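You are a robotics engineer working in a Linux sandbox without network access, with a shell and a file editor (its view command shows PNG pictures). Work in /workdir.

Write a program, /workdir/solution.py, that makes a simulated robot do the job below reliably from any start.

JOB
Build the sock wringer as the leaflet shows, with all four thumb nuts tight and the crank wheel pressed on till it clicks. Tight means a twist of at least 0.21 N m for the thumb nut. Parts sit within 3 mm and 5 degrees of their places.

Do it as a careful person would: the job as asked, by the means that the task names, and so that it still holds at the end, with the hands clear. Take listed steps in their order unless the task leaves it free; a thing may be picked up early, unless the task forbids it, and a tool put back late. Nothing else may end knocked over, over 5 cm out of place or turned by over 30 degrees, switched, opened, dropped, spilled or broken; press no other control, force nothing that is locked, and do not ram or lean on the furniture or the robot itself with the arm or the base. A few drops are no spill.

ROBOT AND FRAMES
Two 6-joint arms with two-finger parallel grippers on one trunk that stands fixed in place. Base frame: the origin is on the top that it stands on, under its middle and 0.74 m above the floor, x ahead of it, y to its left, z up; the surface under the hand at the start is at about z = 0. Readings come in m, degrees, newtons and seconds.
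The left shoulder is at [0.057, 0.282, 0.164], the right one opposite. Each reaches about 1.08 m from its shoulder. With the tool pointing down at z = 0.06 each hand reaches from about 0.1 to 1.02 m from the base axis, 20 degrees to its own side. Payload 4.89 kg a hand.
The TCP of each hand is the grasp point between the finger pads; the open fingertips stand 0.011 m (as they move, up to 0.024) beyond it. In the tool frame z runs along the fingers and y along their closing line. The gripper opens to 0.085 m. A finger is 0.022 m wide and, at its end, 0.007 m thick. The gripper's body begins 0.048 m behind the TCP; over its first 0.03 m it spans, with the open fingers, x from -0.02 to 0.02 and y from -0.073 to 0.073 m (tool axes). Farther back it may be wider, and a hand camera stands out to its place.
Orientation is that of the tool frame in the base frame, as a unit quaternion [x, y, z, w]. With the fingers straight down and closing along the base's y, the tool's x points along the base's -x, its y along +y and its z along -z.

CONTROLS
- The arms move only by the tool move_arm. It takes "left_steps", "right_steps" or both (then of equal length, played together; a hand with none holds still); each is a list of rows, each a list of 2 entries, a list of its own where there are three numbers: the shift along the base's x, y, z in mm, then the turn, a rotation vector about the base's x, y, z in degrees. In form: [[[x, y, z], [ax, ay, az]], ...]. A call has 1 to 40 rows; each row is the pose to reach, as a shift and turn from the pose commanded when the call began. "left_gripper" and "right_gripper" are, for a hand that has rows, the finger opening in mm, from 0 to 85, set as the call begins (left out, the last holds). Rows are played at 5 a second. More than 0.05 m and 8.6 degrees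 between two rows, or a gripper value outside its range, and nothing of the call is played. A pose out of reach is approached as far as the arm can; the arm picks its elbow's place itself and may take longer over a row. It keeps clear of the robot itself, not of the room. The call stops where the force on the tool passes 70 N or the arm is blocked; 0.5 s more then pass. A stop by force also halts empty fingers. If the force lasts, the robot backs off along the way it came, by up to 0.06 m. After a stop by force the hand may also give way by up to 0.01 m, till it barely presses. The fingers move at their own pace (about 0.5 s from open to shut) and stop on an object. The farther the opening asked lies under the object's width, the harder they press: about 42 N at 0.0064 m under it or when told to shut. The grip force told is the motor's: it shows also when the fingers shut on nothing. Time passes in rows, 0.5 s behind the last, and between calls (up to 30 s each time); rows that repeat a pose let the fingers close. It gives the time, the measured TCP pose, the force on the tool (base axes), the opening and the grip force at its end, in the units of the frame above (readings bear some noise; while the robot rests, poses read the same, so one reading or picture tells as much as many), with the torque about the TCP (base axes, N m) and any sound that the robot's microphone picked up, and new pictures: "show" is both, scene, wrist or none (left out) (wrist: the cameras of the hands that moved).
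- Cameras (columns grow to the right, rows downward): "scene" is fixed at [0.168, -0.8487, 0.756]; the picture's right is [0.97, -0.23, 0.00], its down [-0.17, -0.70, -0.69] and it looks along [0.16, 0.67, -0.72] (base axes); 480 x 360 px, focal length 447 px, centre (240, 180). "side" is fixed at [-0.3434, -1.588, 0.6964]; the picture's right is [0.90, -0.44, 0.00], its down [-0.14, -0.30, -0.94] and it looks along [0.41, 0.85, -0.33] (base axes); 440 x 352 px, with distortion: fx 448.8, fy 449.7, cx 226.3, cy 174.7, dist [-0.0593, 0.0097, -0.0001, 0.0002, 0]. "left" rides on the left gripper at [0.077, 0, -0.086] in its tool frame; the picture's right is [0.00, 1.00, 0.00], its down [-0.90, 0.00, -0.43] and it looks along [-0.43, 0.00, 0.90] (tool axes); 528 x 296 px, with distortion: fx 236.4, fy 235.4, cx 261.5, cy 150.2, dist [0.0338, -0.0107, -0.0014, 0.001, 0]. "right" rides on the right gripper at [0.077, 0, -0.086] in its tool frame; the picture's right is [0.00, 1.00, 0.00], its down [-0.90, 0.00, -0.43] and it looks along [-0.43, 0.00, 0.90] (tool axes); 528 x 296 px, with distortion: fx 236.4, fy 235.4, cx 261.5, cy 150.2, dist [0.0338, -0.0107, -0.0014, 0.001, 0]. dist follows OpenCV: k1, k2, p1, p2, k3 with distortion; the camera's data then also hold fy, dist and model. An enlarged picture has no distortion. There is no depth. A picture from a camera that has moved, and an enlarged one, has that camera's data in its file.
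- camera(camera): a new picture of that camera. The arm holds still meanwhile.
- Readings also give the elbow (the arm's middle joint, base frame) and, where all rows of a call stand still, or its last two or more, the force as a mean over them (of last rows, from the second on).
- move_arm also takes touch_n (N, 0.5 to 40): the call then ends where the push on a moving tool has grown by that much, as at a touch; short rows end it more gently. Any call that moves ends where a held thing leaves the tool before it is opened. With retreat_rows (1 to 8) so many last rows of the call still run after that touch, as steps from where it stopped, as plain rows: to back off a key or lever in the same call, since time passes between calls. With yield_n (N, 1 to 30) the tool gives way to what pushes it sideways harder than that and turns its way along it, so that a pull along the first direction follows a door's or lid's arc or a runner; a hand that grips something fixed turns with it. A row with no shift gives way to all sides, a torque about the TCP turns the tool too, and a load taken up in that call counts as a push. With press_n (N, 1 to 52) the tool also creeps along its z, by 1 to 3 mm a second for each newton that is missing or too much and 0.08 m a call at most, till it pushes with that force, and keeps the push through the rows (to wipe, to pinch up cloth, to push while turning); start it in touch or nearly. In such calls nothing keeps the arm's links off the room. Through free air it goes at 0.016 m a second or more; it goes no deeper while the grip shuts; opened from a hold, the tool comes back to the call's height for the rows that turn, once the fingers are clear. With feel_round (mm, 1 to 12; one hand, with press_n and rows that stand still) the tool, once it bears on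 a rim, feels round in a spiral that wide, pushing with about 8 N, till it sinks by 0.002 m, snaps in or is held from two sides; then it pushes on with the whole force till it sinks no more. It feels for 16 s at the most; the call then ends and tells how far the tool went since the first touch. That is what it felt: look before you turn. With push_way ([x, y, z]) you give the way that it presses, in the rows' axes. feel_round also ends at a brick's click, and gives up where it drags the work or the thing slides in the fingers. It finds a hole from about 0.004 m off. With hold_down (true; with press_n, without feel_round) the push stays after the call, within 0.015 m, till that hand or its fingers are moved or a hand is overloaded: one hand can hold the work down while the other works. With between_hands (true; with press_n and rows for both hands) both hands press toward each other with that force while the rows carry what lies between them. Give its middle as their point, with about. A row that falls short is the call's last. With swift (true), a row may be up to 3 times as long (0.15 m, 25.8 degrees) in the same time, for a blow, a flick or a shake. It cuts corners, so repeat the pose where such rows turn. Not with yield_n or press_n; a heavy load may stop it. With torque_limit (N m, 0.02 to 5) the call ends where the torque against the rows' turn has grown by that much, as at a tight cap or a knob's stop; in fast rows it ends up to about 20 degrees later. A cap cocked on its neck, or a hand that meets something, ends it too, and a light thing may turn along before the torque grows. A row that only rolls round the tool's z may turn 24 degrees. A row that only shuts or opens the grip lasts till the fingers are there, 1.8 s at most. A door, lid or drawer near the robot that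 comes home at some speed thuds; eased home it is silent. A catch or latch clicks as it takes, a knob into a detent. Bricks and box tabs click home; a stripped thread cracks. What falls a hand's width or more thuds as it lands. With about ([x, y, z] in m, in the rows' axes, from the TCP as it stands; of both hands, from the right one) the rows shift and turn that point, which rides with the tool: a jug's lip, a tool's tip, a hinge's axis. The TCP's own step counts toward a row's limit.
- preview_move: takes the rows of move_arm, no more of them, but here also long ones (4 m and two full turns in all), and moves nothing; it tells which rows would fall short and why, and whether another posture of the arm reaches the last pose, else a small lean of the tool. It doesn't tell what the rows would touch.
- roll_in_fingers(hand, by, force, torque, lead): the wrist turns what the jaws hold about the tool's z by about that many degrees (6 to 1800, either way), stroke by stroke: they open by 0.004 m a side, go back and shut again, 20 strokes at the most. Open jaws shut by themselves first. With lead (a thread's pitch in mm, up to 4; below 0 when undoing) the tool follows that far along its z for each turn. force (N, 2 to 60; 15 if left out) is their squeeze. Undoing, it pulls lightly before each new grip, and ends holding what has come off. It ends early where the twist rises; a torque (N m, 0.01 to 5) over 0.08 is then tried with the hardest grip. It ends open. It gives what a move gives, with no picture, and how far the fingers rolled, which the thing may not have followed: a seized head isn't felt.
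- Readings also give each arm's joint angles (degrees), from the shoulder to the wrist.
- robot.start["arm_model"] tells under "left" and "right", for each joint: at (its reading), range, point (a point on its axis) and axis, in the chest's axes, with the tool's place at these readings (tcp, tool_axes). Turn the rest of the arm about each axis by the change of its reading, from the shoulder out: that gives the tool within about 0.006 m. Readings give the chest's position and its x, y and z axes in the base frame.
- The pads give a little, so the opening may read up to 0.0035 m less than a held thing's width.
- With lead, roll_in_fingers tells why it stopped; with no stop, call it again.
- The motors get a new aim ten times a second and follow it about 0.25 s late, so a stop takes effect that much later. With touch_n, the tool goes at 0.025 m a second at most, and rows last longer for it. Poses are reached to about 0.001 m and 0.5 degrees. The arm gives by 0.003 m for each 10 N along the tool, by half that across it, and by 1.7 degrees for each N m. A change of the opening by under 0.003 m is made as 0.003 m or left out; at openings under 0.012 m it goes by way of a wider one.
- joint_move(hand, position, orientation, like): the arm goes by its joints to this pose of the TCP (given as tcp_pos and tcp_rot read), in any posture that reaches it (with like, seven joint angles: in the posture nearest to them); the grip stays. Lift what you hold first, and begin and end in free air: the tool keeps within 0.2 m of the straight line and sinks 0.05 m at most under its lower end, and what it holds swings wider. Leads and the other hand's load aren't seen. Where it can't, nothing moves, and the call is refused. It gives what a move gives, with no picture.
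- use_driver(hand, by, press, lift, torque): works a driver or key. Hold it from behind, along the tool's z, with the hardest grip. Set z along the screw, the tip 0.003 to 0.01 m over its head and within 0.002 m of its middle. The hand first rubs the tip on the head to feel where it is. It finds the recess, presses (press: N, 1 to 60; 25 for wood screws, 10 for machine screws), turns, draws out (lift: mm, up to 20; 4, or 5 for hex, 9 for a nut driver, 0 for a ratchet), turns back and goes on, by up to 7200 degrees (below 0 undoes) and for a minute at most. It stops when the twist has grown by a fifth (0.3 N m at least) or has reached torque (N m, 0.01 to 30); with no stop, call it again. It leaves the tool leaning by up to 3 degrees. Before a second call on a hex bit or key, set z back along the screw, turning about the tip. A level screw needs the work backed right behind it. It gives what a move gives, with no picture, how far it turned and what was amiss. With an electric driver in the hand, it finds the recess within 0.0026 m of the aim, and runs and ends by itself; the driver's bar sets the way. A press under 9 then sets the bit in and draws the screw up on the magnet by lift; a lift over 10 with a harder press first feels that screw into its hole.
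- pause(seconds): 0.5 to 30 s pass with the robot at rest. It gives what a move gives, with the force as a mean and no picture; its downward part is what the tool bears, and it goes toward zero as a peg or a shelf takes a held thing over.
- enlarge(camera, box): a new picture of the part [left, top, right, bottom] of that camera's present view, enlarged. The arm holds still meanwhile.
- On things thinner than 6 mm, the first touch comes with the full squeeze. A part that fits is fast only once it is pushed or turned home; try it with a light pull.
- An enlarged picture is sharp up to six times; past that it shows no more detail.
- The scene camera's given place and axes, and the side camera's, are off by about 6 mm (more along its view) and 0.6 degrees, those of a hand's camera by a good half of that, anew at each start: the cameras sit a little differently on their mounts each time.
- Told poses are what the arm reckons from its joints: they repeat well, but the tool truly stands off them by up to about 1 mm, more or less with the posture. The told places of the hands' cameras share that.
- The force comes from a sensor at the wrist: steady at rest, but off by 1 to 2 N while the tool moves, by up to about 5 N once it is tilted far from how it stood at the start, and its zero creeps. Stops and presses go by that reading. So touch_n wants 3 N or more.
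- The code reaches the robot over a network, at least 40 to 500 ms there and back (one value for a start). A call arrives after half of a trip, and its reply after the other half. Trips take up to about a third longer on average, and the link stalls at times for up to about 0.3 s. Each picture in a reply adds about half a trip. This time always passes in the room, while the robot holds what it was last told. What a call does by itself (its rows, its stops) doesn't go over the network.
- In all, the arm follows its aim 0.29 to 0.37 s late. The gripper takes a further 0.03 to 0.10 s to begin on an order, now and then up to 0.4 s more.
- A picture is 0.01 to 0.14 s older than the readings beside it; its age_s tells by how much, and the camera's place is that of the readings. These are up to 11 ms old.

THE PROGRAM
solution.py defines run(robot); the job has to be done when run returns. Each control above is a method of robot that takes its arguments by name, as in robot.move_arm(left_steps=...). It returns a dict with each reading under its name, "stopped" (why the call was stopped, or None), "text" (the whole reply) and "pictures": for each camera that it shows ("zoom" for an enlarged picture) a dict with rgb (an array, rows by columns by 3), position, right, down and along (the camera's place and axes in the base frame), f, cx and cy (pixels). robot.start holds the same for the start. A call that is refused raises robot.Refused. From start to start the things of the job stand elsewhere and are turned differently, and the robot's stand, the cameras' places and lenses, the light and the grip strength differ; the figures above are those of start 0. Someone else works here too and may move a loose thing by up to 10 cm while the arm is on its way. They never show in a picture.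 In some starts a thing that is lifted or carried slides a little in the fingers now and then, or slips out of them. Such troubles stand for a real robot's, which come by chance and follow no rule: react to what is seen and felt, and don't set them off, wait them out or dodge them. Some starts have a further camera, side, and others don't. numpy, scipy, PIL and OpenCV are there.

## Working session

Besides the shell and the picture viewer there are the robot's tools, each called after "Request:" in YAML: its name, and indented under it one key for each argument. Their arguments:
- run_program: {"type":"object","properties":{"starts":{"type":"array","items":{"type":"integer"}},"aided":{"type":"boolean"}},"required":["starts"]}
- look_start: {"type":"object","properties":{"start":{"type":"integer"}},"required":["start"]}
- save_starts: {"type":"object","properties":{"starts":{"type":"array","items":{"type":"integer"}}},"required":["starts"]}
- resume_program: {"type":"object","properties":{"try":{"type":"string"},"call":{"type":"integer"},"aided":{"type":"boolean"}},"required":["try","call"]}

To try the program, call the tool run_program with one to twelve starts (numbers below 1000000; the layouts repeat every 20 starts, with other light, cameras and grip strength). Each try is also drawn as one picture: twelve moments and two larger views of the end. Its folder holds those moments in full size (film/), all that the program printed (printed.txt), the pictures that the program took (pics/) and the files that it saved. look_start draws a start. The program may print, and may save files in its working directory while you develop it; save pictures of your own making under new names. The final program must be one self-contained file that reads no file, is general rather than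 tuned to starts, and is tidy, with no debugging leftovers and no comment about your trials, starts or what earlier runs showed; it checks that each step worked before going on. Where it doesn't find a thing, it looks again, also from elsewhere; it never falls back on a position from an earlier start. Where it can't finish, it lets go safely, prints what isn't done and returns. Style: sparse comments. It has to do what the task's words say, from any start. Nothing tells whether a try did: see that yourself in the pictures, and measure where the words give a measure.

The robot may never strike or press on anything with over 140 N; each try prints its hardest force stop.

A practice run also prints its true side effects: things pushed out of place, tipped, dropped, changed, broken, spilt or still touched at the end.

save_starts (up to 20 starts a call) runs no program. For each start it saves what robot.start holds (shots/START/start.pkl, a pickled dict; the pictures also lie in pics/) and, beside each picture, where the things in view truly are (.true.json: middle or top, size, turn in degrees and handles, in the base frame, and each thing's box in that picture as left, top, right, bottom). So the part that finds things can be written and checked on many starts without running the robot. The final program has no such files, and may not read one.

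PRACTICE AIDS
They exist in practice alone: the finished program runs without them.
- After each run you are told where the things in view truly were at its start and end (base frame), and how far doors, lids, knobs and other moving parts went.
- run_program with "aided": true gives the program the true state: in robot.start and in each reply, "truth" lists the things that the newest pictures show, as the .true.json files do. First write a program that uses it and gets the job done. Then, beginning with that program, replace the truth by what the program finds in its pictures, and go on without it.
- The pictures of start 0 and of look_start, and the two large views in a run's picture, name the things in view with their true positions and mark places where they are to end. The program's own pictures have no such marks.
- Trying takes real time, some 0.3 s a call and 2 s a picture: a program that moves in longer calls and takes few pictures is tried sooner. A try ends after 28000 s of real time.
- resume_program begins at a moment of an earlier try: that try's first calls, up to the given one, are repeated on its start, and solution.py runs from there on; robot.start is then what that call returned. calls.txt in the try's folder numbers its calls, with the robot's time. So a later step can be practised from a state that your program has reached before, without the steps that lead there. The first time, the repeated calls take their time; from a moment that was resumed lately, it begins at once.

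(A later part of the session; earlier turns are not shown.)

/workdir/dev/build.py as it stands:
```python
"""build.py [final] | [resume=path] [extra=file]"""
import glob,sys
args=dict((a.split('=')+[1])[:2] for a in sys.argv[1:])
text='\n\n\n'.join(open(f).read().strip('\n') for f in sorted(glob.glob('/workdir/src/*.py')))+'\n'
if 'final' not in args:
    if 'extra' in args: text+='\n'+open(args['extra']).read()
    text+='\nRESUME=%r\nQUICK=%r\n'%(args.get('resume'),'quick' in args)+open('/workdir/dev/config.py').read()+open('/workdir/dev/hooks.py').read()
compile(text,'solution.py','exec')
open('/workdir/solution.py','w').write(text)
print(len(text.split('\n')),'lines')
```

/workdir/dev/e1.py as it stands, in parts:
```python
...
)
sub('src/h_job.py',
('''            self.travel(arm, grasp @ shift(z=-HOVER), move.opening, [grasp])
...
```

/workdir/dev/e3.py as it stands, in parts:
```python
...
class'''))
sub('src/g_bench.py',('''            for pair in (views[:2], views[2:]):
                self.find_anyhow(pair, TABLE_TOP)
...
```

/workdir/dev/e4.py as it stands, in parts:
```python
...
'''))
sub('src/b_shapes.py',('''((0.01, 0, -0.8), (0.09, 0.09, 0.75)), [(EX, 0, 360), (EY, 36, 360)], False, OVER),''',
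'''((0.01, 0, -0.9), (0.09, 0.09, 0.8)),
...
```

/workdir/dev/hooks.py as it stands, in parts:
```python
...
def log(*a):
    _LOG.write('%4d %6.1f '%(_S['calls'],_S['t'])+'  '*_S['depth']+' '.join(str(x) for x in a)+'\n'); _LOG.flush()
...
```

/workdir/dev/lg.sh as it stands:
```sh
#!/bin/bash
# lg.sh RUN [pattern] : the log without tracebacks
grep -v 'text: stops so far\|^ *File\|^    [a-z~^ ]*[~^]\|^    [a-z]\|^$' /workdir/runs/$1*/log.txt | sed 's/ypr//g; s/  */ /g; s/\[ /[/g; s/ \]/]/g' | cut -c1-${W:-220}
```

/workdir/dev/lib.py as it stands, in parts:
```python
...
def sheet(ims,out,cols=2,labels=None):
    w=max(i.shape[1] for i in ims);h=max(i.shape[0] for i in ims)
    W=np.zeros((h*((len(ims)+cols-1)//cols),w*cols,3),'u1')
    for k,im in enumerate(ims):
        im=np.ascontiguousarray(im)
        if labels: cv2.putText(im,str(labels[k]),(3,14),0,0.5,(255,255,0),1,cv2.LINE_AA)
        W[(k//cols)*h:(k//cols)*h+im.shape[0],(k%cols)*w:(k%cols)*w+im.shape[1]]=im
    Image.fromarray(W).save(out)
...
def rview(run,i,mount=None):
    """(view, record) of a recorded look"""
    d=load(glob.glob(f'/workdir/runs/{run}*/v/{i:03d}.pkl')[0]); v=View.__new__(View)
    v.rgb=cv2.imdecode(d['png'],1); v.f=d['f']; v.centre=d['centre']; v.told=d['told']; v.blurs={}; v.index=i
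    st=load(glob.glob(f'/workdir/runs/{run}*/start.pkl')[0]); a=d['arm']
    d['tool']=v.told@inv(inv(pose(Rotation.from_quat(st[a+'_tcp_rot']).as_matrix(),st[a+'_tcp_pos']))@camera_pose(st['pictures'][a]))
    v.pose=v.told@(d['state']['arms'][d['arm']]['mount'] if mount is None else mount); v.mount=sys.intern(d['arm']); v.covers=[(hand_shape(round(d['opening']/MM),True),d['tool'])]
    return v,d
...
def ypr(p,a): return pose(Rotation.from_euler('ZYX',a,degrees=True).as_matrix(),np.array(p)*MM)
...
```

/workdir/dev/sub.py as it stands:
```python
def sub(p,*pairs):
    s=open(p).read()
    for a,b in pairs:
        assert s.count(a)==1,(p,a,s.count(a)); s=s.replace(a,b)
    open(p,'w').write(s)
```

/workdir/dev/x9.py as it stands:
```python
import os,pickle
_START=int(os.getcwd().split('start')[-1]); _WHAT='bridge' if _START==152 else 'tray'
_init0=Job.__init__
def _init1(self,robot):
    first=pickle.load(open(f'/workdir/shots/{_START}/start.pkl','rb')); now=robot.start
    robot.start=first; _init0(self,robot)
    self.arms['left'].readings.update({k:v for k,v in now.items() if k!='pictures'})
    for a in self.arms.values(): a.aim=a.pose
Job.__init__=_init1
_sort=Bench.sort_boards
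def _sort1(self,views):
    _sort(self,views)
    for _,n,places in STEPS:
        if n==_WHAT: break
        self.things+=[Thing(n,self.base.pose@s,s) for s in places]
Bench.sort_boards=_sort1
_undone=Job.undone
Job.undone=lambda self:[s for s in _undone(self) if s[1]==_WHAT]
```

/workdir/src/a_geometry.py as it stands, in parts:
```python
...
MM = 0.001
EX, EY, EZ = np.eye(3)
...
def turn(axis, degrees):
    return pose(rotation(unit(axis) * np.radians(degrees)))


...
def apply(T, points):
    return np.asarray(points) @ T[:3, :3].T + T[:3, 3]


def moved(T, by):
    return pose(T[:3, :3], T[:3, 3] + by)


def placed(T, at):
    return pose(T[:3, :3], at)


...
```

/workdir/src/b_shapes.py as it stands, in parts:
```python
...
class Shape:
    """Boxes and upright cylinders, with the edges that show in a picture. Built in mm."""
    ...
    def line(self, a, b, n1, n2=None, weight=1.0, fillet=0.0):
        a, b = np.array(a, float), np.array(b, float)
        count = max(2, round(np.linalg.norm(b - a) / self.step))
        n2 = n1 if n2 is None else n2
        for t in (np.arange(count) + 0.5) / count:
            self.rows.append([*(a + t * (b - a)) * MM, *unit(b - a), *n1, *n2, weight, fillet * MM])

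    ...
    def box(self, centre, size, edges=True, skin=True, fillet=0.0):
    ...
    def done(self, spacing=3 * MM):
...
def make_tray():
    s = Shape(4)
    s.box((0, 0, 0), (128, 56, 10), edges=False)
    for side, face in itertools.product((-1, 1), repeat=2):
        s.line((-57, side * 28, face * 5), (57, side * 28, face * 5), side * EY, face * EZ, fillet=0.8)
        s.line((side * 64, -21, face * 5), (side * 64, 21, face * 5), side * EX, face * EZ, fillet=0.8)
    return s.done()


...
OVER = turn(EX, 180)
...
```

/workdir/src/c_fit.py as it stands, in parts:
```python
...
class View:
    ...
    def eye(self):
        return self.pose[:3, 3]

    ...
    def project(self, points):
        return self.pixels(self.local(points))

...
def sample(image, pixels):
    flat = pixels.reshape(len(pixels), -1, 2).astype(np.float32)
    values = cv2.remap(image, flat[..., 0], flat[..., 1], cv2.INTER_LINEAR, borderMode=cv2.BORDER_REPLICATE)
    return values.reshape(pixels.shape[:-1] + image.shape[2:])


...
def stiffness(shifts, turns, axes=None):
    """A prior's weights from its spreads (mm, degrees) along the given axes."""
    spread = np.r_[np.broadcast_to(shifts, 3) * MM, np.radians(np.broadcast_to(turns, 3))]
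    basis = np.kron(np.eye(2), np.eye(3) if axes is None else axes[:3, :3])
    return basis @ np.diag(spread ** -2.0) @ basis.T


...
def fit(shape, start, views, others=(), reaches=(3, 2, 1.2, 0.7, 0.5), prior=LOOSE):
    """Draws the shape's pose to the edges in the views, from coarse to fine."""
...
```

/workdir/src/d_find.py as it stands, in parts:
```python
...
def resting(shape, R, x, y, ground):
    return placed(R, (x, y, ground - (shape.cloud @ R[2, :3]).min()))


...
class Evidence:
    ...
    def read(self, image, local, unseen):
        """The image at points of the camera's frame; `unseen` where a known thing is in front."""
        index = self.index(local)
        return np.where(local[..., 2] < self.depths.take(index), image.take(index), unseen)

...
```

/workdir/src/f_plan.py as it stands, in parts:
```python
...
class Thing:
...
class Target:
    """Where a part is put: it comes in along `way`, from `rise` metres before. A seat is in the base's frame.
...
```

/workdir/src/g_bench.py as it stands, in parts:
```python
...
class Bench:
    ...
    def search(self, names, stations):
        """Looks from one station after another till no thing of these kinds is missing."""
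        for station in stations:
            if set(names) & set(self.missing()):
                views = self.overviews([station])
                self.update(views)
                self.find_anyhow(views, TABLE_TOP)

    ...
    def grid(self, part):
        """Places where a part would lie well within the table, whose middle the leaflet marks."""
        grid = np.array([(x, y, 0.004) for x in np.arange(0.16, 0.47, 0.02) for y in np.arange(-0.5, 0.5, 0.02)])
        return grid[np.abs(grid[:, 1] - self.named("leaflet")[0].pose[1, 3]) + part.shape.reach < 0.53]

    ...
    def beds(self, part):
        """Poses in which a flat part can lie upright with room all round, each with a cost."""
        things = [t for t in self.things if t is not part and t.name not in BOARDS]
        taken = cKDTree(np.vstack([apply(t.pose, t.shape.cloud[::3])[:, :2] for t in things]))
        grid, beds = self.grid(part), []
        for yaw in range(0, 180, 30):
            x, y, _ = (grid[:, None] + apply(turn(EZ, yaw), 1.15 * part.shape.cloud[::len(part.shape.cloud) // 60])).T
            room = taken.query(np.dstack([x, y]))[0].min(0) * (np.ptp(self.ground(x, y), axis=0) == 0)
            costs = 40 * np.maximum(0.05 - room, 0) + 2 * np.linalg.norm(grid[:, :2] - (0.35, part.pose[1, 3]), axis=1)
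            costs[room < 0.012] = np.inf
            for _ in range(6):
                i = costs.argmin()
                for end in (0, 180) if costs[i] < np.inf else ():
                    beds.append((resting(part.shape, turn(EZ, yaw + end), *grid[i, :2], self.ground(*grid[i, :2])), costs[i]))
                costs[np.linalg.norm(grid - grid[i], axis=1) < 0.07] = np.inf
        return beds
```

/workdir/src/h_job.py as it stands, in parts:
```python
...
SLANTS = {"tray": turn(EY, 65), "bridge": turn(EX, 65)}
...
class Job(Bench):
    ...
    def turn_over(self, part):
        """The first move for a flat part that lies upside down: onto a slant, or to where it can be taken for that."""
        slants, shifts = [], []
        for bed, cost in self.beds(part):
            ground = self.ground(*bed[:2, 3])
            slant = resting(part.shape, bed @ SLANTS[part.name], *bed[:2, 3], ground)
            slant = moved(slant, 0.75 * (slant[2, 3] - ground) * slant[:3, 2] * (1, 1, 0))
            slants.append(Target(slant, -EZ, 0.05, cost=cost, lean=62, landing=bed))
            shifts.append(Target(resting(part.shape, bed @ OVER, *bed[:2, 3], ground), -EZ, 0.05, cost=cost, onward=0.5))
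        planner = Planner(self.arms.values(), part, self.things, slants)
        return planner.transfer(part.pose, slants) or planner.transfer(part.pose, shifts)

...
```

View /workdir/pics/a.png

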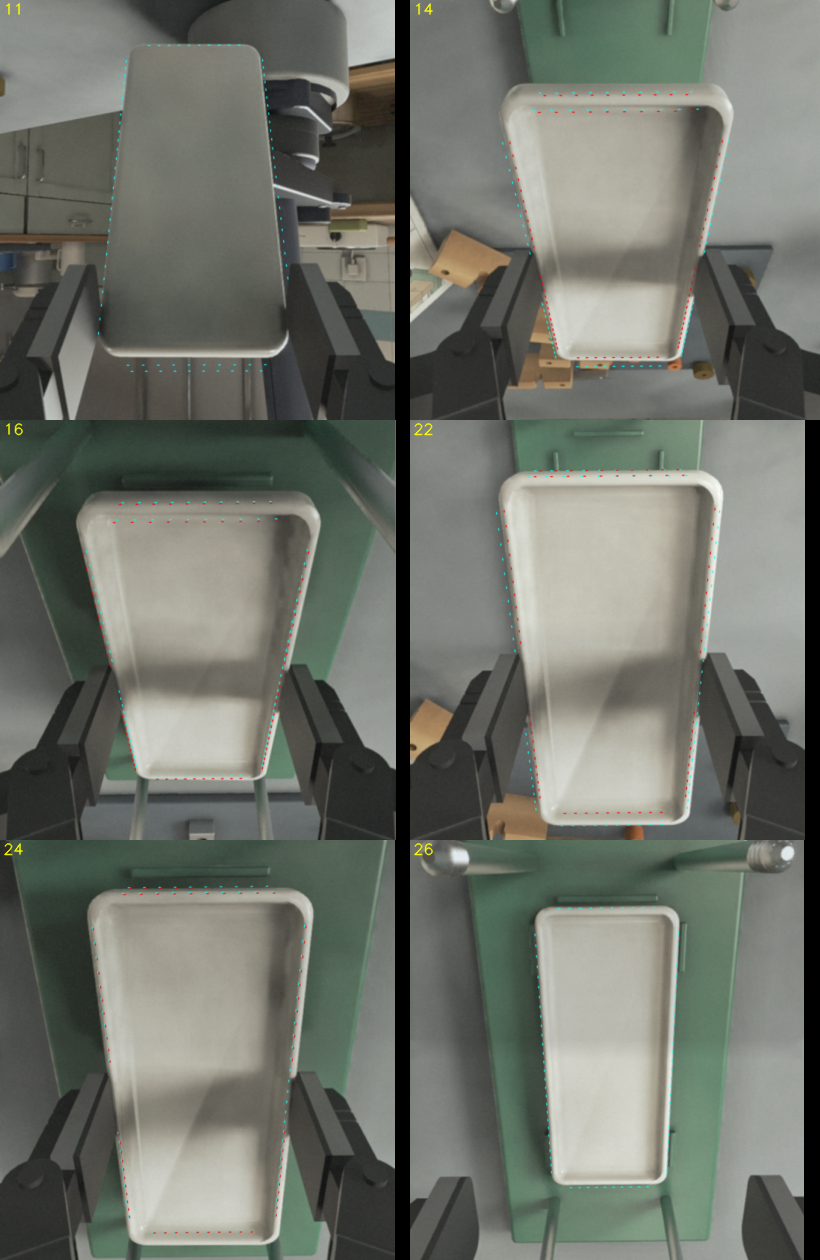

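```bash
cd /workdir; python3 - <<'EOF'
exec(open('/workdir/dev/lib.py').read())
def rect(v,T,z,k=8):
    xs=np.arange(-75,75,1/k); ys=np.arange(-38,38,1/k)
    P=np.array(np.meshgrid(xs,ys,[z]))[...,0].transpose(1,2,0)*MM
    im=sample(v.rgb,v.project(apply(T,P))); im=np.ascontiguousarray(im)
    for x in (-64,64,-59,59): cv2.line(im,(int((x+75)*k),0),(int((x+75)*k),40),(255,0,0)); cv2.line(im,(int((x+75)*k),280),(int((x+75)*k),320),(255,0,0))
    for y in (-28,28,-23,23):
        for x0 in (0,300,600,900): cv2.line(im,(x0,int((y+38)*k)),(x0+40,int((y+38)*k)),(255,0,0))
    return cv2.resize(im,None,fx=.55,fy=.55,interpolation=cv2.INTER_AREA)
ims=[];L=[]
for run,i in (('041_start145',22),('041_start145',26),('041_start145',21),('041_start145',14)):
    v,d=rview(run,i); T=[t for t in d['state']['things'] if t[0]=='tray'][0][1]; ims.append(rect(v,T,4)); L.append(run+' %d'%i)
import re
for r in ('037_start120','037_start123','037_start124','036_start88'):
    l=next(l for l in open(f'runs/{r}/log.txt') if 'check_hold tray' in l); i=int(re.search(r'\[(\d+)\]',l)[1])
    v,d=rview(r,i); T=[t for t in d['state']['things'] if t[0]=='tray'][0][1]; ims.append(rect(v,T,4)); L.append(r+' %d'%i)
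sheet(ims,'pics/a.png',2,L)
EOF
```

```text
(no output)
```

View /workdir/pics/a.png

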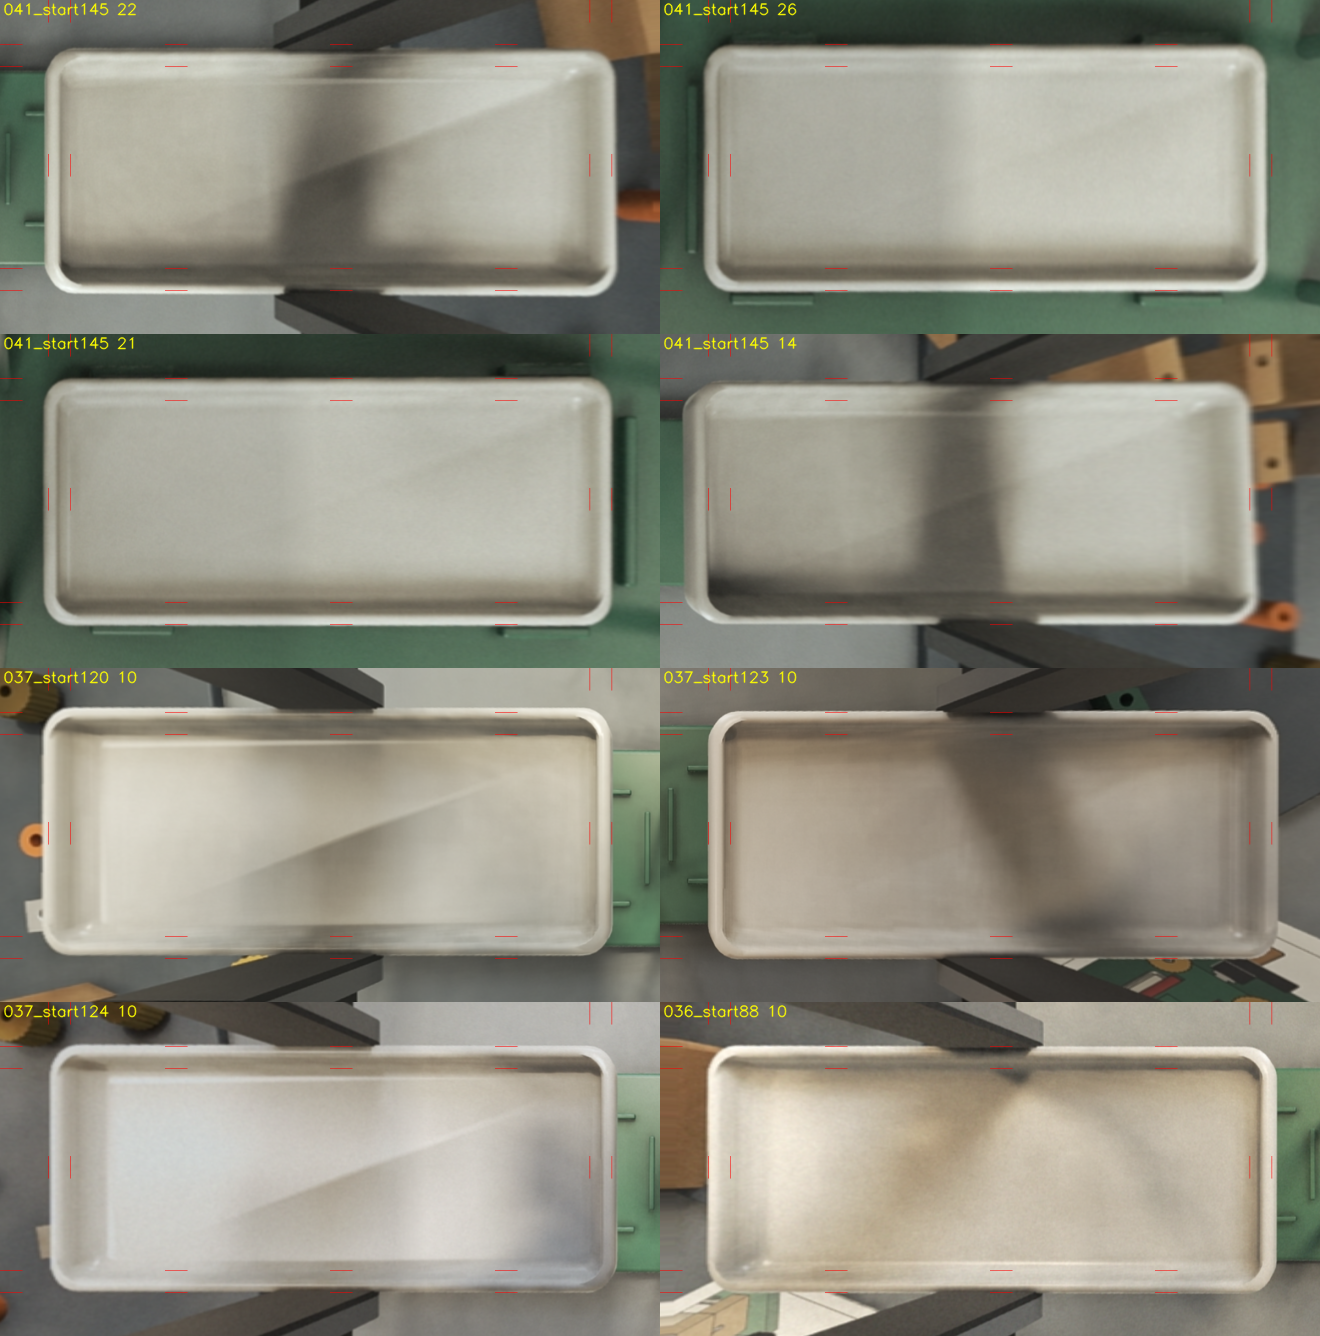

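```bash
cd /workdir; python3 - <<'EOF'
import sys; sys.path.insert(0,'dev')
from sub import sub
sub('src/h_job.py',
('''        slants, shifts = [], []
        for bed, cost in self.beds(part):
            ground = self.ground(*bed[:2, 3])
            slant = resting(part.shape, bed @ SLANTS[part.name], *bed[:2, 3], ground)
            slant = moved(slant, 0.75 * (slant[2, 3] - ground) * slant[:3, 2] * (1, 1, 0))
            slants.append(Target(slant, -EZ, 0.05, cost=cost, lean=62, landing=bed))
            shifts.append(Target(resting(part.shape, bed @ OVER, *bed[:2, 3], ground), -EZ, 0.05, cost=cost, onward=0.5))
''','''        slants, shifts = [], []
        for yaw, x, y, cost in self.beds(part):
            upright, slant, over = (resting(part.shape, turn(EZ, yaw) @ R, x, y, self.ground(x, y))
                                    for R in (np.eye(4), SLANTS[part.name], OVER))
            slants.append(Target(slant, -EZ, 0.05, cost=cost, lean=62, landing=upright))
            shifts.append(Target(over, -EZ, 0.05, cost=cost, onward=0.5))
'''))
sub('src/g_bench.py',
('''"""Poses in which a flat part can lie upright with room all round, each with a cost."""''','''"""Headings and places in which a flat part can lie with room all round, each with a cost."""'''),
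('''                for end in (0, 180) if costs[i] < np.inf else ():
                    beds.append((resting(part.shape, turn(EZ, yaw + end), *grid[i, :2], self.ground(*grid[i, :2])), costs[i]))
''','''                beds += [(yaw + end, *grid[i, :2], costs[i]) for end in (0, 180) if costs[i] < np.inf]
'''))
EOF
python3 dev/build.py extra=dev/x9.py
```

```text
2642 lines
```

Request:
resume_program:
  try: "039_start159"
  call: 99

```text
start 159: the program ran to its end; ended at 379 s after 162 calls; force stops 0; side effects: none; picture: runs/042_start159/film.png
truly, at the start (base frame, m): wringer base middle [0.345, -0.038, 0.069], turned -93.0 degrees; bearing block middle [0.489, 0.362, 0.027], turned -140.0 degrees; rubber spring middle [0.274, 0.376, 0.016], turned -28.0 degrees; bearing block middle [0.38, 0.272, 0.027], turned 178.0 degrees; rubber spring middle [0.432, 0.134, 0.016], turned 136.0 degrees; bearing block middle [0.445, 0.228, 0.027], turned -90.0 degrees; rubber spring middle [0.329, 0.265, 0.016], turned -20.0 degrees; bearing block middle [0.445, 0.174, 0.027], turned -90.0 degrees; rubber spring middle [0.274, 0.339, 0.016], turned 116.0 degrees; keeper plate middle [0.391, 0.345, 0.013], turned -102.0 degrees; keeper plate middle [0.345, 0.195, 0.013], turned 0.0 degrees; lower roller middle [0.222, -0.325, 0.026], turned 180.0 degrees; drive roller middle [0.29, -0.333, 0.026], turned 180.0 degrees; top bridge middle [0.378, -0.303, 0.019], turned -90.0 degrees; drip tray middle [0.501, -0.333, 0.013], turned 110.0 degrees; thumb nut middle [0.171, 0.371, 0.008], turned -169.0 degrees
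truly, at the end (base frame, m): wringer base middle [0.345, -0.038, 0.069], turned -93.0 degrees; bearing block middle [0.489, 0.362, 0.027], turned -140.0 degrees; rubber spring middle [0.274, 0.376, 0.016], turned -28.0 degrees; bearing block middle [0.38, 0.272, 0.027], turned 178.0 degrees; rubber spring middle [0.432, 0.134, 0.016], turned 136.0 degrees; bearing block middle [0.445, 0.228, 0.027], turned -90.0 degrees; rubber spring middle [0.329, 0.265, 0.016], turned -20.0 degrees; bearing block middle [0.445, 0.174, 0.027], turned -90.0 degrees; rubber spring middle [0.274, 0.339, 0.016], turned 116.0 degrees; keeper plate middle [0.391, 0.345, 0.013], turned -102.0 degrees; keeper plate middle [0.345, 0.195, 0.013], turned 0.0 degrees; lower roller middle [0.222, -0.325, 0.026], turned 180.0 degrees; drive roller middle [0.29, -0.333, 0.026], turned 180.0 degrees; top bridge middle [0.378, -0.303, 0.019], turned -90.0 degrees; drip tray middle [0.345, -0.039, 0.021], turned -92.0 degrees; thumb nut middle [0.171, 0.371, 0.008], turned -169.0 degrees
The wringer is built: four nuts are tight and the crank has clicked.
calls 162 sim 379 real 412 cpu 77
```

Request:
resume_program:
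  try: "039_start152"
  call: 703

```text
start 152: the program ran to its end; ended at 1041 s after 47 calls; force stops 0; side effects: none; picture: runs/043_start152/film.png
truly, at the start (base frame, m): wringer base middle [0.342, 0.017, 0.069], turned -92.0 degrees; bearing block middle [0.485, 0.437, 0.026], turned 160.0 degrees; rubber spring middle [0.366, 0.169, 0.011], turned -173.0 degrees; bearing block middle [0.471, 0.338, 0.027], turned 95.0 degrees; rubber spring middle [0.236, 0.439, 0.008], turned 80.0 degrees; bearing block middle [0.445, 0.278, 0.027], turned -90.0 degrees; rubber spring middle [0.344, 0.372, 0.016], turned 151.0 degrees; bearing block middle [0.444, 0.175, 0.026], turned 149.0 degrees; rubber spring middle [0.406, 0.247, 0.016], turned 174.0 degrees; keeper plate middle [0.31, 0.315, 0.013], turned -180.0 degrees; keeper plate middle [0.345, 0.245, 0.013], turned 0.0 degrees; lower roller middle [0.222, -0.275, 0.026], turned 180.0 degrees; drive roller middle [0.29, -0.283, 0.026], turned 180.0 degrees; top bridge middle [0.378, -0.275, 0.019], turned -90.0 degrees; drip tray middle [0.477, -0.235, 0.013], turned -90.0 degrees; thumb nut middle [0.223, 0.395, 0.016], turned -90.0 degrees
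truly, at the end (base frame, m): 
CRASH IndexError('list index out of range') return self.named("base")[0]
calls 47 sim 1040 real 38 cpu 8
```

```bash
cd /workdir; W=200 dev/lg.sh 042_start159 | grep -vE 'detect|sort_boards|sight_base|checkpoint' | head -70; W=200 dev/lg.sh 043_start152 | head -30
```

```text
 4 131.3 pads d[1.08 2.98 3.87] r[0.1 -0.15 0.08] 0.9
 8 134.9 pads d[-1.87 -0.21 1.16] r[0.21 -0.05 0.11] 0.91
 47 162.9 search .. ..
 47 162.9 advance tray ..
 47 162.9 choose -> [tray[455.6 -159.8 10.2] [35. 2.4 -5.2], Move(right w56 o68 rel68 drop0 cost0.57 final lean0 at [345.4 -37.9 21.] [87.4 -0. -0.])] 0.1s
 47 162.9 approach tray[455.6 -159.8 10.2] [35. 2.4 -5.2] Move(right w56 o68 rel68 drop0 cost0.57 final lean0 at [345.4 -37.9 21.] [87.4 -0. -0.]) ..
 56 205.2 refine inspect tray [8, 9] Fit(0.87/0.90 n174 [454.3 -159. 14.1] [35. 2.5 -17.]) d[-1.23 0.76 3.97] r[-9.69 -6.67 0.49]
 56 205.2 refine inspect tray [8, 9] Fit(0.86/0.90 n171 [454.4 -159. 14.2] [35. 2.5 163.]) d[0. -0. 0.05] r[-0.05 -0.02 0.01]
 56 205.2 inspect -> True 0.3s
 56 205.2 choose -> [tray[454.4 -159.1 15.8] [35. 2.5 163.], Move(right w56 o68 rel68 drop0 cost5.35 stage lean0 at [160. -120. 5.] [150. 0. 180.])] 4.0s
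 57 205.2 approach -> Move(right w56 o68 rel68 drop0 cost5.35 stage lean0 at [160. -120. 5.] [150. 0. 180.]) 4.5s
 57 205.2 take tray[454.4 -159.1 15.8] [35. 2.5 163.] Move(right w56 o68 rel68 drop0 cost5.35 stage lean0 at [160. -120. 5.] [150. 0. 180.])
 60 216.6 > move_arm right 12 {'touch_n': 7} p [452.4 -153.7 34.1] F [-0.2, 1.1, 0.4] M [-0.14, -0.01, 0.01] o 0.0683 0.1 | 
 61 218.3 > move_arm right 3 {'right_gripper': 53.0} p [451.6 -154.2 34.5] F [0.2, 1.4, 0.3] M [-0.17, 0.05, -0.03] o 0.0559 16.5 | 
 62 220.5 put Move(right w56 o68 rel68 drop0 cost5.35 stage lean0 at [160. -120. 5.] [150. 0. 180.])
 66 228.5 fit check_hold tray [10] sup 0.54 n70 d[-0.08 -0.6 0.02] r[0.02 -0.11 0.06]
 66 228.5 hold d[0.09 0.35 3.71] r[-0.01 -0.18 0.1]
 68 233.4 > move_arm right 11 {'touch_n': 10} p [160.4 -119.9 35.9] F [0.0, 0.1, 0.3] M [-0.03, 0.02, 0.02] o 0.0559 16.7 | 
 69 235.6 > move_arm right 6 {'touch_n': 4} p [160.4 -119.5 26.6] F [0.4, 1.2, 0.4] M [-0.15, 0.05, 0.02] o 0.0559 16.1 | row 6 (right): TOUCH
 71 239.5 advance tray ..
 71 239.5 choose -> [tray[160. -120. 5.] [150. 0. 180.], Move(right w56 o68 rel68 drop0 cost7.14 stage lean60 at [160. 40. 60.1] [150. 65. 0.])] 0.4s
 71 239.5 approach tray[160. -120. 5.] [150. 0. 180.] Move(right w56 o68 rel68 drop0 cost7.14 stage lean60 at [160. 40. 60.1] [150. 65. 0.]) ..
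 78 252.8 refine inspect tray [11, 12] Fit(0.92/0.89 n171 [161.8 -119.5 2.3] [149.8 -0.8 178.7]) d[1.78 0.51 -2.71] r[1.54 0.06 -0.23]
 78 252.8 refine inspect tray [11, 12] Fit(0.92/0.89 n171 [161.8 -119.5 2.3] [149.8 -0.8 178.7]) d[0.02 0. 0.03] r[0.02 0. -0.01]
 78 252.8 inspect -> True 0.2s
 78 252.8 choose -> [tray[164.2 -119.9 6.6] [149.8 -0.8 178.7], Move(right w56 o68 rel68 drop0 cost7.34 stage lean60 at [160. 40. 60.1] [150. 65. 0.])] 0.4s
 79 252.8 approach -> Move(right w56 o68 rel68 drop0 cost7.34 stage lean60 at [160. 40. 60.1] [150. 65. 0.]) 0.7s
 79 252.8 take tray[164.2 -119.9 6.6] [149.8 -0.8 178.7] Move(right w56 o68 rel68 drop0 cost7.34 stage lean60 at [160. 40. 60.1] [150. 65. 0.])
 82 260.1 > move_arm right 12 {'touch_n': 7} p [212.6 -148.5 22.9] F [-1.9, -0.7, -0.2] M [0.04, -0.12, -0.14] o 0.0683 0.2 | 
 83 261.9 > move_arm right 3 {'right_gripper': 53.0} p [212.7 -148.5 23.] F [-2.0, -1.4, 0.4] M [0.11, -0.13, -0.19] o 0.0559 16.2 | 
 84 264.0 put Move(right w56 o68 rel68 drop0 cost7.34 stage lean60 at [160. 40. 60.1] [150. 65. 0.])
 89 274.8 fit check_hold tray [13] sup 0.35 n77 d[-0.07 0.34 0.01] r[-0.04 -0.07 0.02]
 89 274.8 hold d[-1.02 -0.36 5.55] r[0.11 -0.98 -0.07]
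 92 281.2 > move_arm right 11 {'touch_n': 10} p [197.3 17.3 114.1] F [-2.2, -1.3, -0.8] M [0.08, -0.1, -0.18] o 0.0559 16.7 | 
 93 283.2 > move_arm right 6 {'touch_n': 4} p [197.7 17.2 106.5] F [-1.8, -0.7, -0.9] M [0.04, -0.07, -0.11] o 0.0559 16.3 | row 6 (right): TOUCH
 95 287.1 advance tray ..
 95 287.1 choose -> [tray[160. 40. 5.] [150. 0. 0.], Move(left w56 o68 rel68 drop0 cost1.38 final lean0 at [345.4 -37.9 21.] [87.4 -0. -0.])] 0.3s
 95 287.1 approach tray[160. 40. 5.] [150. 0. 0.] Move(left w56 o68 rel68 drop0 cost1.38 final lean0 at [345.4 -37.9 21.] [87.4 -0. -0.]) ..
 105 303.2 refine inspect tray [14, 15] Fit(0.59/0.74 n180 [161.3 41.3 4.7] [148.4 0.1 -0.1]) d[1.28 1.31 -0.29] r[0.02 -0.14 -1.64]
 105 303.2 locate tray [14, 15] 1.8s Fit(0.93/0.79 n167 [177.1 31.5 5.4] [-31.6 -0.1 2.7])
 105 303.2 refine inspect tray [14, 15] Fit(0.92/0.79 n170 [177.2 31.5 4.8] [-31.6 -0.1 0.4]) d[0.08 0.04 -0.57] r[-1.93 1.17 -0.02]
 105 303.2 inspect -> True 2.1s
 105 303.2 choose -> [tray[177.2 31.5 5.] [-31.6 -0. 0.], Move(left w56 o68 rel68 drop0 cost1.10 final lean0 at [345.4 -37.9 21.] [-92.6 0. 0.])] 0.2s
 106 303.2 approach -> Move(left w56 o68 rel68 drop0 cost1.10 final lean0 at [345.4 -37.9 21.] [-92.6 0. 0.]) 2.4s
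 106 303.2 take tray[177.2 31.5 5.] [-31.6 -0. 0.] Move(left w56 o68 rel68 drop0 cost1.10 final lean0 at [345.4 -37.9 21.] [-92.6 0. 0.])
 110 313.8 > move_arm left 12 {'touch_n': 7} p [176.9 30.9 23.9] F [0.0, 0.5, 0.5] M [-0.05, -0.01, 0.01] o 0.0683 0.1 | 
 111 315.6 > move_arm left 3 {'left_gripper': 53.0} p [176.8 30.9 24.] F [0.1, 0.6, 0.6] M [-0.09, -0.01, 0.0] o 0.0559 17.2 | 
 112 317.7 put Move(left w56 o68 rel68 drop0 cost1.10 final lean0 at [345.4 -37.9 21.] [-92.6 0. 0.])
 116 323.2 fit check_hold tray [16] sup 0.88 n80 d[-0.19 -0.12 0.07] r[0.01 0.34 0.06]
 116 323.2 hold d[-0.19 -0.12 0.27] r[0.01 0.34 0.06]
 126 335.9 > move_arm left 32 {'touch_n': 10} p [346.4 -39.8 49.1] F [-0.2, 0.6, -0.1] M [-0.07, -0.03, 0.02] o 0.0559 16.4 | 
 129 337.0 fit check_hold tray [18] sup 0.95 n80 d[-0.27 0.17 -0.07] r[-0.01 -0.23 -0.07]
 129 337.0 hold d[-0.4 0.14 -0.27] r[0.07 -0.31 -0.07]
 134 343.6 > move_arm left 7 {'touch_n': 4} p [344.3 -38.9 43.4] F [0.3, 0.1, -0.5] M [0.0, 0.0, -0.02] o 0.0559 17.1 | row 6 (left): TOUCH
 138 348.0 fit check_hold tray [20] sup 0.91 n80 d[0.02 -0.07 0.01] r[-0.01 0.3 -0.01]
 138 348.0 hold d[-0.08 -0.07 0.01] r[-0.01 0.3 -0.01]
 148 360.6 > move_arm left 32 {'touch_n': 10} p [345.1 -39. 48.5] F [-0.3, 0.7, 0.1] M [-0.08, -0.04, 0.0] o 0.0559 16.8 | 
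 151 361.7 fit check_hold tray [22] sup 0.94 n80 d[0.05 0.02 0.07] r[-0. 0.16 -0.03]
 151 361.7 hold d[0.05 0.07 -0.03] r[-0.16 0.16 -0.03]
 156 368.6 > move_arm left 7 {'touch_n': 4} p [345.6 -39. 39.9] F [-0.6, 0.6, 0.2] M [-0.07, -0.07, 0.02] o 0.0559 17.0 | row 7 (left): TOUCH
 161 373.6 verify tray[345.7 -39.3 21.2] [-92.6 0. 0.] ..
 161 373.6 refine verify tray [24] Fit(0.99/0.78 n66 [346.3 -39.5 21.] [-92.3 -0.3 0.1]) d[0.53 -0.16 -0.16] r[-0.26 -0.06 0.32]
 4 1005.8 pads d[-0.19 -0.6 -5.61] r[-0.05 0.02 -0.19] 0.83
 8 1009.5 pads d[-1.54 -2.19 0.3] r[-0.09 0.06 -0.11] 0.89
 14 1015.3 detect leaflet [3] 0.2s [Fit(0.28/0.76 n132 [597.5 19.5 129.1] [1.5 30. 0.])]
 47 1039.7 detect base [4, 5, 6, 7] 1.7s [Fit(0.23/0.31 n480 [345.6 14.2 -0.] [-93.2 -0. -0.])]
 47 1039.7 detect roller board [4, 5, 6, 7] 1.4s [Fit(0.66/0.81 n118 [355.8 306.3 4.] [0.1 -0. 0.])]
 47 1039.7 detect parts board [4, 5, 6, 7] 1.3s [Fit(0.41/0.80 n181 [368.5 -285.6 4.] [-0.1 -0. -0.])]
 47 1039.7 refine sort_boards roller board [4, 5, 6, 7] Fit(0.65/0.81 n118 [356. 306.3 4.] [0.1 -0. 0.]) d[0.13 0.01 0.] r[0. -0. 0.02]
 47 1039.7 refine sort_boards parts board [4, 5, 6, 7] Fit(0.41/0.80 n181 [368.6 -285.6 4.] [-0.1 -0. -0.]) d[0.03 -0.02 -0.] r[-0. -0. 0.02]
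 47 1039.7 refine sort_boards parts board [4, 5, 6, 7] Fit(0.69/0.83 n114 [348.1 306.3 4.] [0.1 -0. 0.]) d[-7.77 -0.01 0.] r[0. -0. 0.02]
 47 1039.7 refine sort_boards roller board [4, 5, 6, 7] Fit(0.41/0.80 n187 [358.6 -285.5 4.] [-0.1 -0. -0.]) d[-9.94 0.07 -0.] r[-0. -0. -0.02]
 47 1039.7 Traceback (most recent call last):
IndexError: list index out of range
 47 1039.7 == checkpoint 47
```

View /workdir/runs/042_start159/film.png

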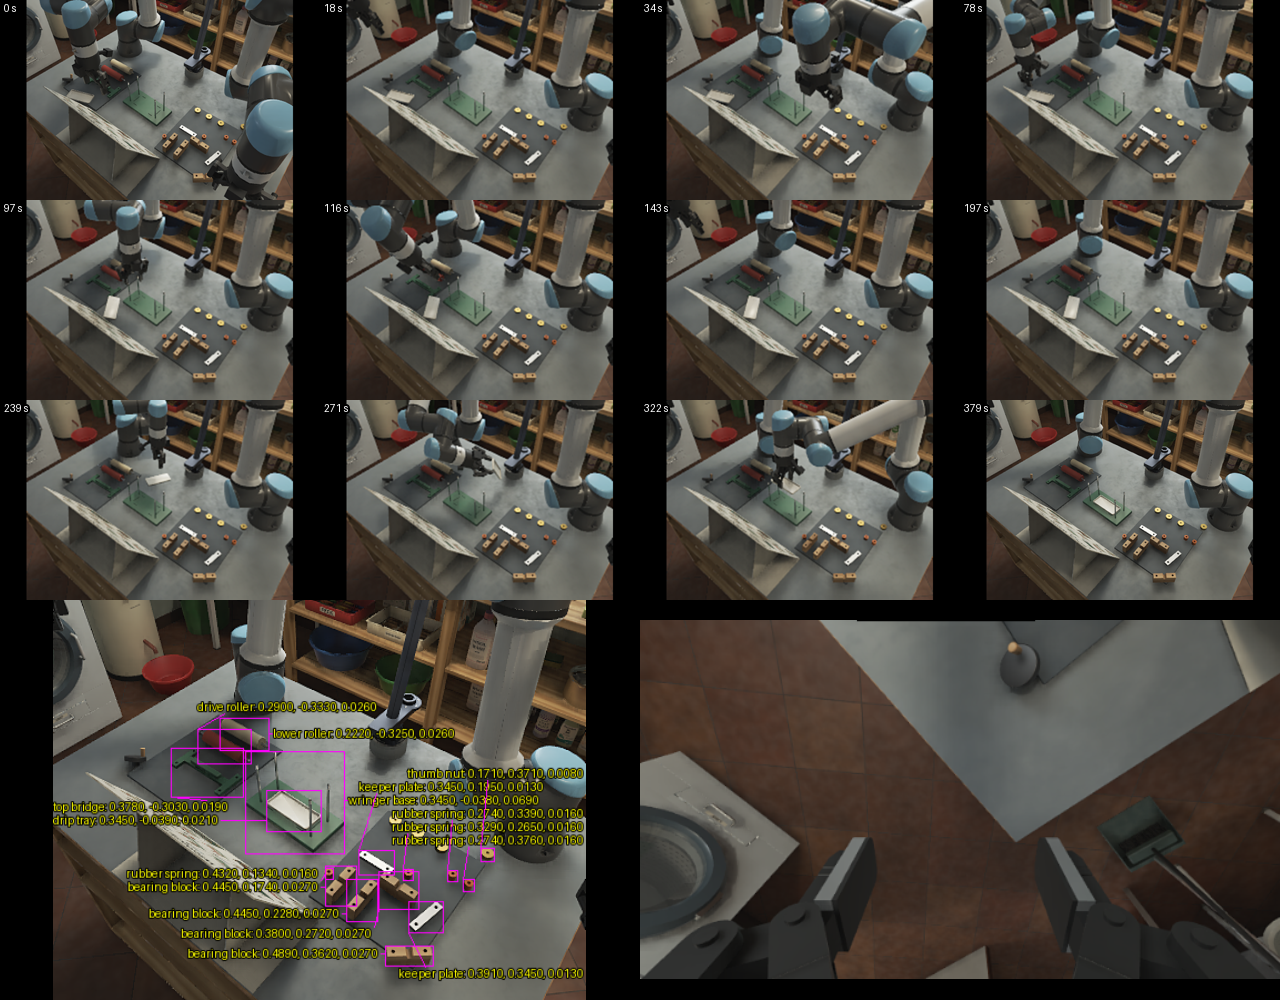

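```bash
cd /workdir; python3 - <<'EOF'
exec(open('/workdir/dev/lib.py').read())
import re
def tray(fb,ft=0.8):
    s = Shape(4)
    s.box((0, 0, 0), (128, 56, 10), edges=False)
    for side, (face,f) in itertools.product((-1, 1), ((-1,fb),(1,ft))):
        s.line((-57, side * 28, face * 5), (57, side * 28, face * 5), side * EY, face * EZ, fillet=f)
        s.line((side * 64, -21, face * 5), (side * 64, 21, face * 5), side * EX, face * EZ, fillet=f)
    return s.done()
cases=[('041_start145',[8,9],None),('041_start145',[10],None),('042_start159',[11,12],None),('042_start159',[10],None),('042_start159',[13],None),('041_start145',[11],None),
 ('042_start159',[16],None),('037_start120',[10],None),('037_start124',[10],None),('042_start159',[24],None),('041_start145',[26],None)]
for run,ids,_ in cases:
    vs=[rview(run,i) for i in ids]; T=[t for t in vs[-1][1]['state']['things'] if t[0]=='tray'][0][1]; views=[v for v,_ in vs]
    if ids==[8,9]: T=ypr((466,-217,5),(-87.7,0,180))
    out=[]
    for fb in (0.8,2,3,4):
        f=fit(tray(fb),T,views,(),(4,2.5,1.5,1,0.6),stiffness(5,2)); out.append('%.2f %s'%(f.support,np.round((f.pose-T)[:3,3]@T[:3,:3]*1000,1)))
    print(run,ids,round(T[2,2],1),*out,sep='  ')
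EOF
python3 - <<'EOF'
s=open('/workdir/dev/x9.py').read()
s=s.replace('''    _sort(self,views)
''','''    _sort(self,views)
    if _START==152:
        self.things=[t for t in self.things if t.name not in('base','leaflet')]+[Thing('base',placed(turn(EZ,-92),(0.342,0.017,0))),Thing('leaflet',placed(turn(EZ,1.5)@turn(EY,30),(0.5975,0.0195,0.1291)))]
''')
open('/workdir/dev/x9.py','w').write(s)
EOF
```

```text
041_start145  [8, 9]  -1.0  0.82 [ 0.  -0.1  2.9]  0.86 [ 0.1 -0.1  2. ]  0.86 [ 0.1 -0.1  1.4]  0.85 [ 0.2 -0.   0.7]
041_start145  [10]  -1.0  0.84 [2.  0.5 3.1]  0.84 [1.6 0.6 2.2]  0.84 [1.1 0.6 1.3]  0.83 [0.7 0.6 0.4]
042_start159  [11, 12]  -1.0  0.88 [0.8 1.3 3.1]  0.90 [0.5 1.3 2.3]  0.89 [0.1 1.4 1.6]  0.89 [-0.4  1.4  0.7]
042_start159  [10]  -1.0  0.87 [-0.1 -0.2  3.5]  0.90 [-0.2 -0.2  2.6]  0.91 [-0.2 -0.2  1.8]  0.92 [-0.3 -0.2  1. ]
042_start159  [13]  0.4  0.88 [ 4.1 -0.5  4.2]  0.88 [ 3.9 -0.4  3.2]  0.88 [ 3.7 -0.4  2.3]  0.88 [ 3.5 -0.4  1.5]
041_start145  [11]  0.4  0.89 [ 4.4 -0.4  2.9]  0.90 [ 4.2 -0.4  1.9]  0.72 [ 1.9 -0.5  0.6]  0.72 [ 1.5 -0.5 -0.3]
042_start159  [16]  1.0  0.91 [ 1.3 -0.2 -0.6]  0.91 [ 1.1 -0.2 -0.6]  0.92 [ 1.  -0.2 -0.5]  0.92 [ 0.9 -0.2 -0.5]
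037_start120  [10]  1.0  0.78 [-1.9 -0.2 -2.7]  0.77 [-1.8 -0.2 -2.7]  0.78 [-1.7 -0.2 -2.7]  0.79 [-1.6 -0.2 -2.6]
037_start124  [10]  1.0  0.81 [-0.9 -0.8 -2.3]  0.81 [-0.8 -0.8 -2.2]  0.81 [-0.7 -0.8 -2.2]  0.82 [-0.6 -0.8 -2.2]
042_start159  [24]  1.0  0.99 [ 0.6  0.1 -0.1]  0.99 [ 0.5  0.1 -0. ]  0.99 [ 0.5  0.1 -0. ]  0.99 [0.4 0.1 0. ]
041_start145  [26]  1.0  0.97 [-0.4  0.3 -1.2]  0.97 [-0.5  0.3 -1.2]  0.97 [-0.5  0.3 -1.2]  0.97 [-0.6  0.3 -1.1]
```

```bash
cd /workdir; python3 - <<'EOF'
import sys; sys.path.insert(0,'dev')
from sub import sub
sub('src/b_shapes.py',
('''    for side, face in itertools.product((-1, 1), repeat=2):
        s.line((-57, side * 28, face * 5), (57, side * 28, face * 5), side * EY, face * EZ, fillet=0.8)
        s.line((side * 64, -21, face * 5), (side * 64, 21, face * 5), side * EX, face * EZ, fillet=0.8)''',
'''    for side, (face, fillet) in itertools.product((-1, 1), ((-1, 4), (1, 0.8))):
        s.line((-57, side * 28, face * 5), (57, side * 28, face * 5), side * EY, face * EZ, fillet=fillet)
        s.line((side * 64, -21, face * 5), (side * 64, 21, face * 5), side * EX, face * EZ, fillet=fillet)'''))
EOF
python3 dev/build.py extra=dev/x9.py
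```

```text
2644 lines
```

Request:
resume_program:
  try: "039_start152"
  call: 703

```text
start 152: the program ran to its end; ended at 1222 s after 140 calls; force stops 0; side effects: none; picture: runs/044_start152/film.png
truly, at the start (base frame, m): wringer base middle [0.342, 0.017, 0.069], turned -92.0 degrees; bearing block middle [0.485, 0.437, 0.026], turned 160.0 degrees; rubber spring middle [0.366, 0.169, 0.011], turned -173.0 degrees; bearing block middle [0.471, 0.338, 0.027], turned 95.0 degrees; rubber spring middle [0.236, 0.439, 0.008], turned 80.0 degrees; bearing block middle [0.445, 0.278, 0.027], turned -90.0 degrees; rubber spring middle [0.344, 0.372, 0.016], turned 151.0 degrees; bearing block middle [0.444, 0.175, 0.026], turned 149.0 degrees; rubber spring middle [0.406, 0.247, 0.016], turned 174.0 degrees; keeper plate middle [0.31, 0.315, 0.013], turned -180.0 degrees; keeper plate middle [0.345, 0.245, 0.013], turned 0.0 degrees; lower roller middle [0.222, -0.275, 0.026], turned 180.0 degrees; drive roller middle [0.29, -0.283, 0.026], turned 180.0 degrees; top bridge middle [0.378, -0.275, 0.019], turned -90.0 degrees; drip tray middle [0.477, -0.235, 0.013], turned -90.0 degrees; thumb nut middle [0.223, 0.395, 0.016], turned -90.0 degrees
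truly, at the end (base frame, m): wringer base middle [0.342, 0.017, 0.069], turned -92.0 degrees; bearing block middle [0.345, 0.096, 0.034], turned 89.0 degrees; rubber spring middle [0.374, 0.096, 0.108], turned 42.0 degrees; bearing block middle [0.341, -0.063, 0.034], turned 89.0 degrees; rubber spring middle [0.311, -0.063, 0.108], turned 18.0 degrees; bearing block middle [0.34, -0.064, 0.071], turned -92.0 degrees; rubber spring middle [0.316, 0.098, 0.108], turned 105.0 degrees; bearing block middle [0.345, 0.097, 0.071], turned 89.0 degrees; rubber spring middle [0.369, -0.064, 0.108], turned 112.0 degrees; keeper plate middle [0.345, 0.097, 0.095], turned 88.0 degrees; keeper plate middle [0.34, -0.063, 0.095], turned -92.0 degrees; lower roller middle [0.343, 0.017, 0.046], turned -1.0 degrees; drive roller middle [0.343, 0.008, 0.083], turned 178.0 degrees; top bridge middle [0.343, 0.017, 0.127], turned 89.0 degrees; drip tray middle [0.342, 0.017, 0.021], turned -92.0 degrees; thumb nut middle [0.223, 0.395, 0.016], turned -90.0 degrees
The wringer is built: four nuts are tight and the crank has clicked.
calls 140 sim 1222 real 305 cpu 61
```

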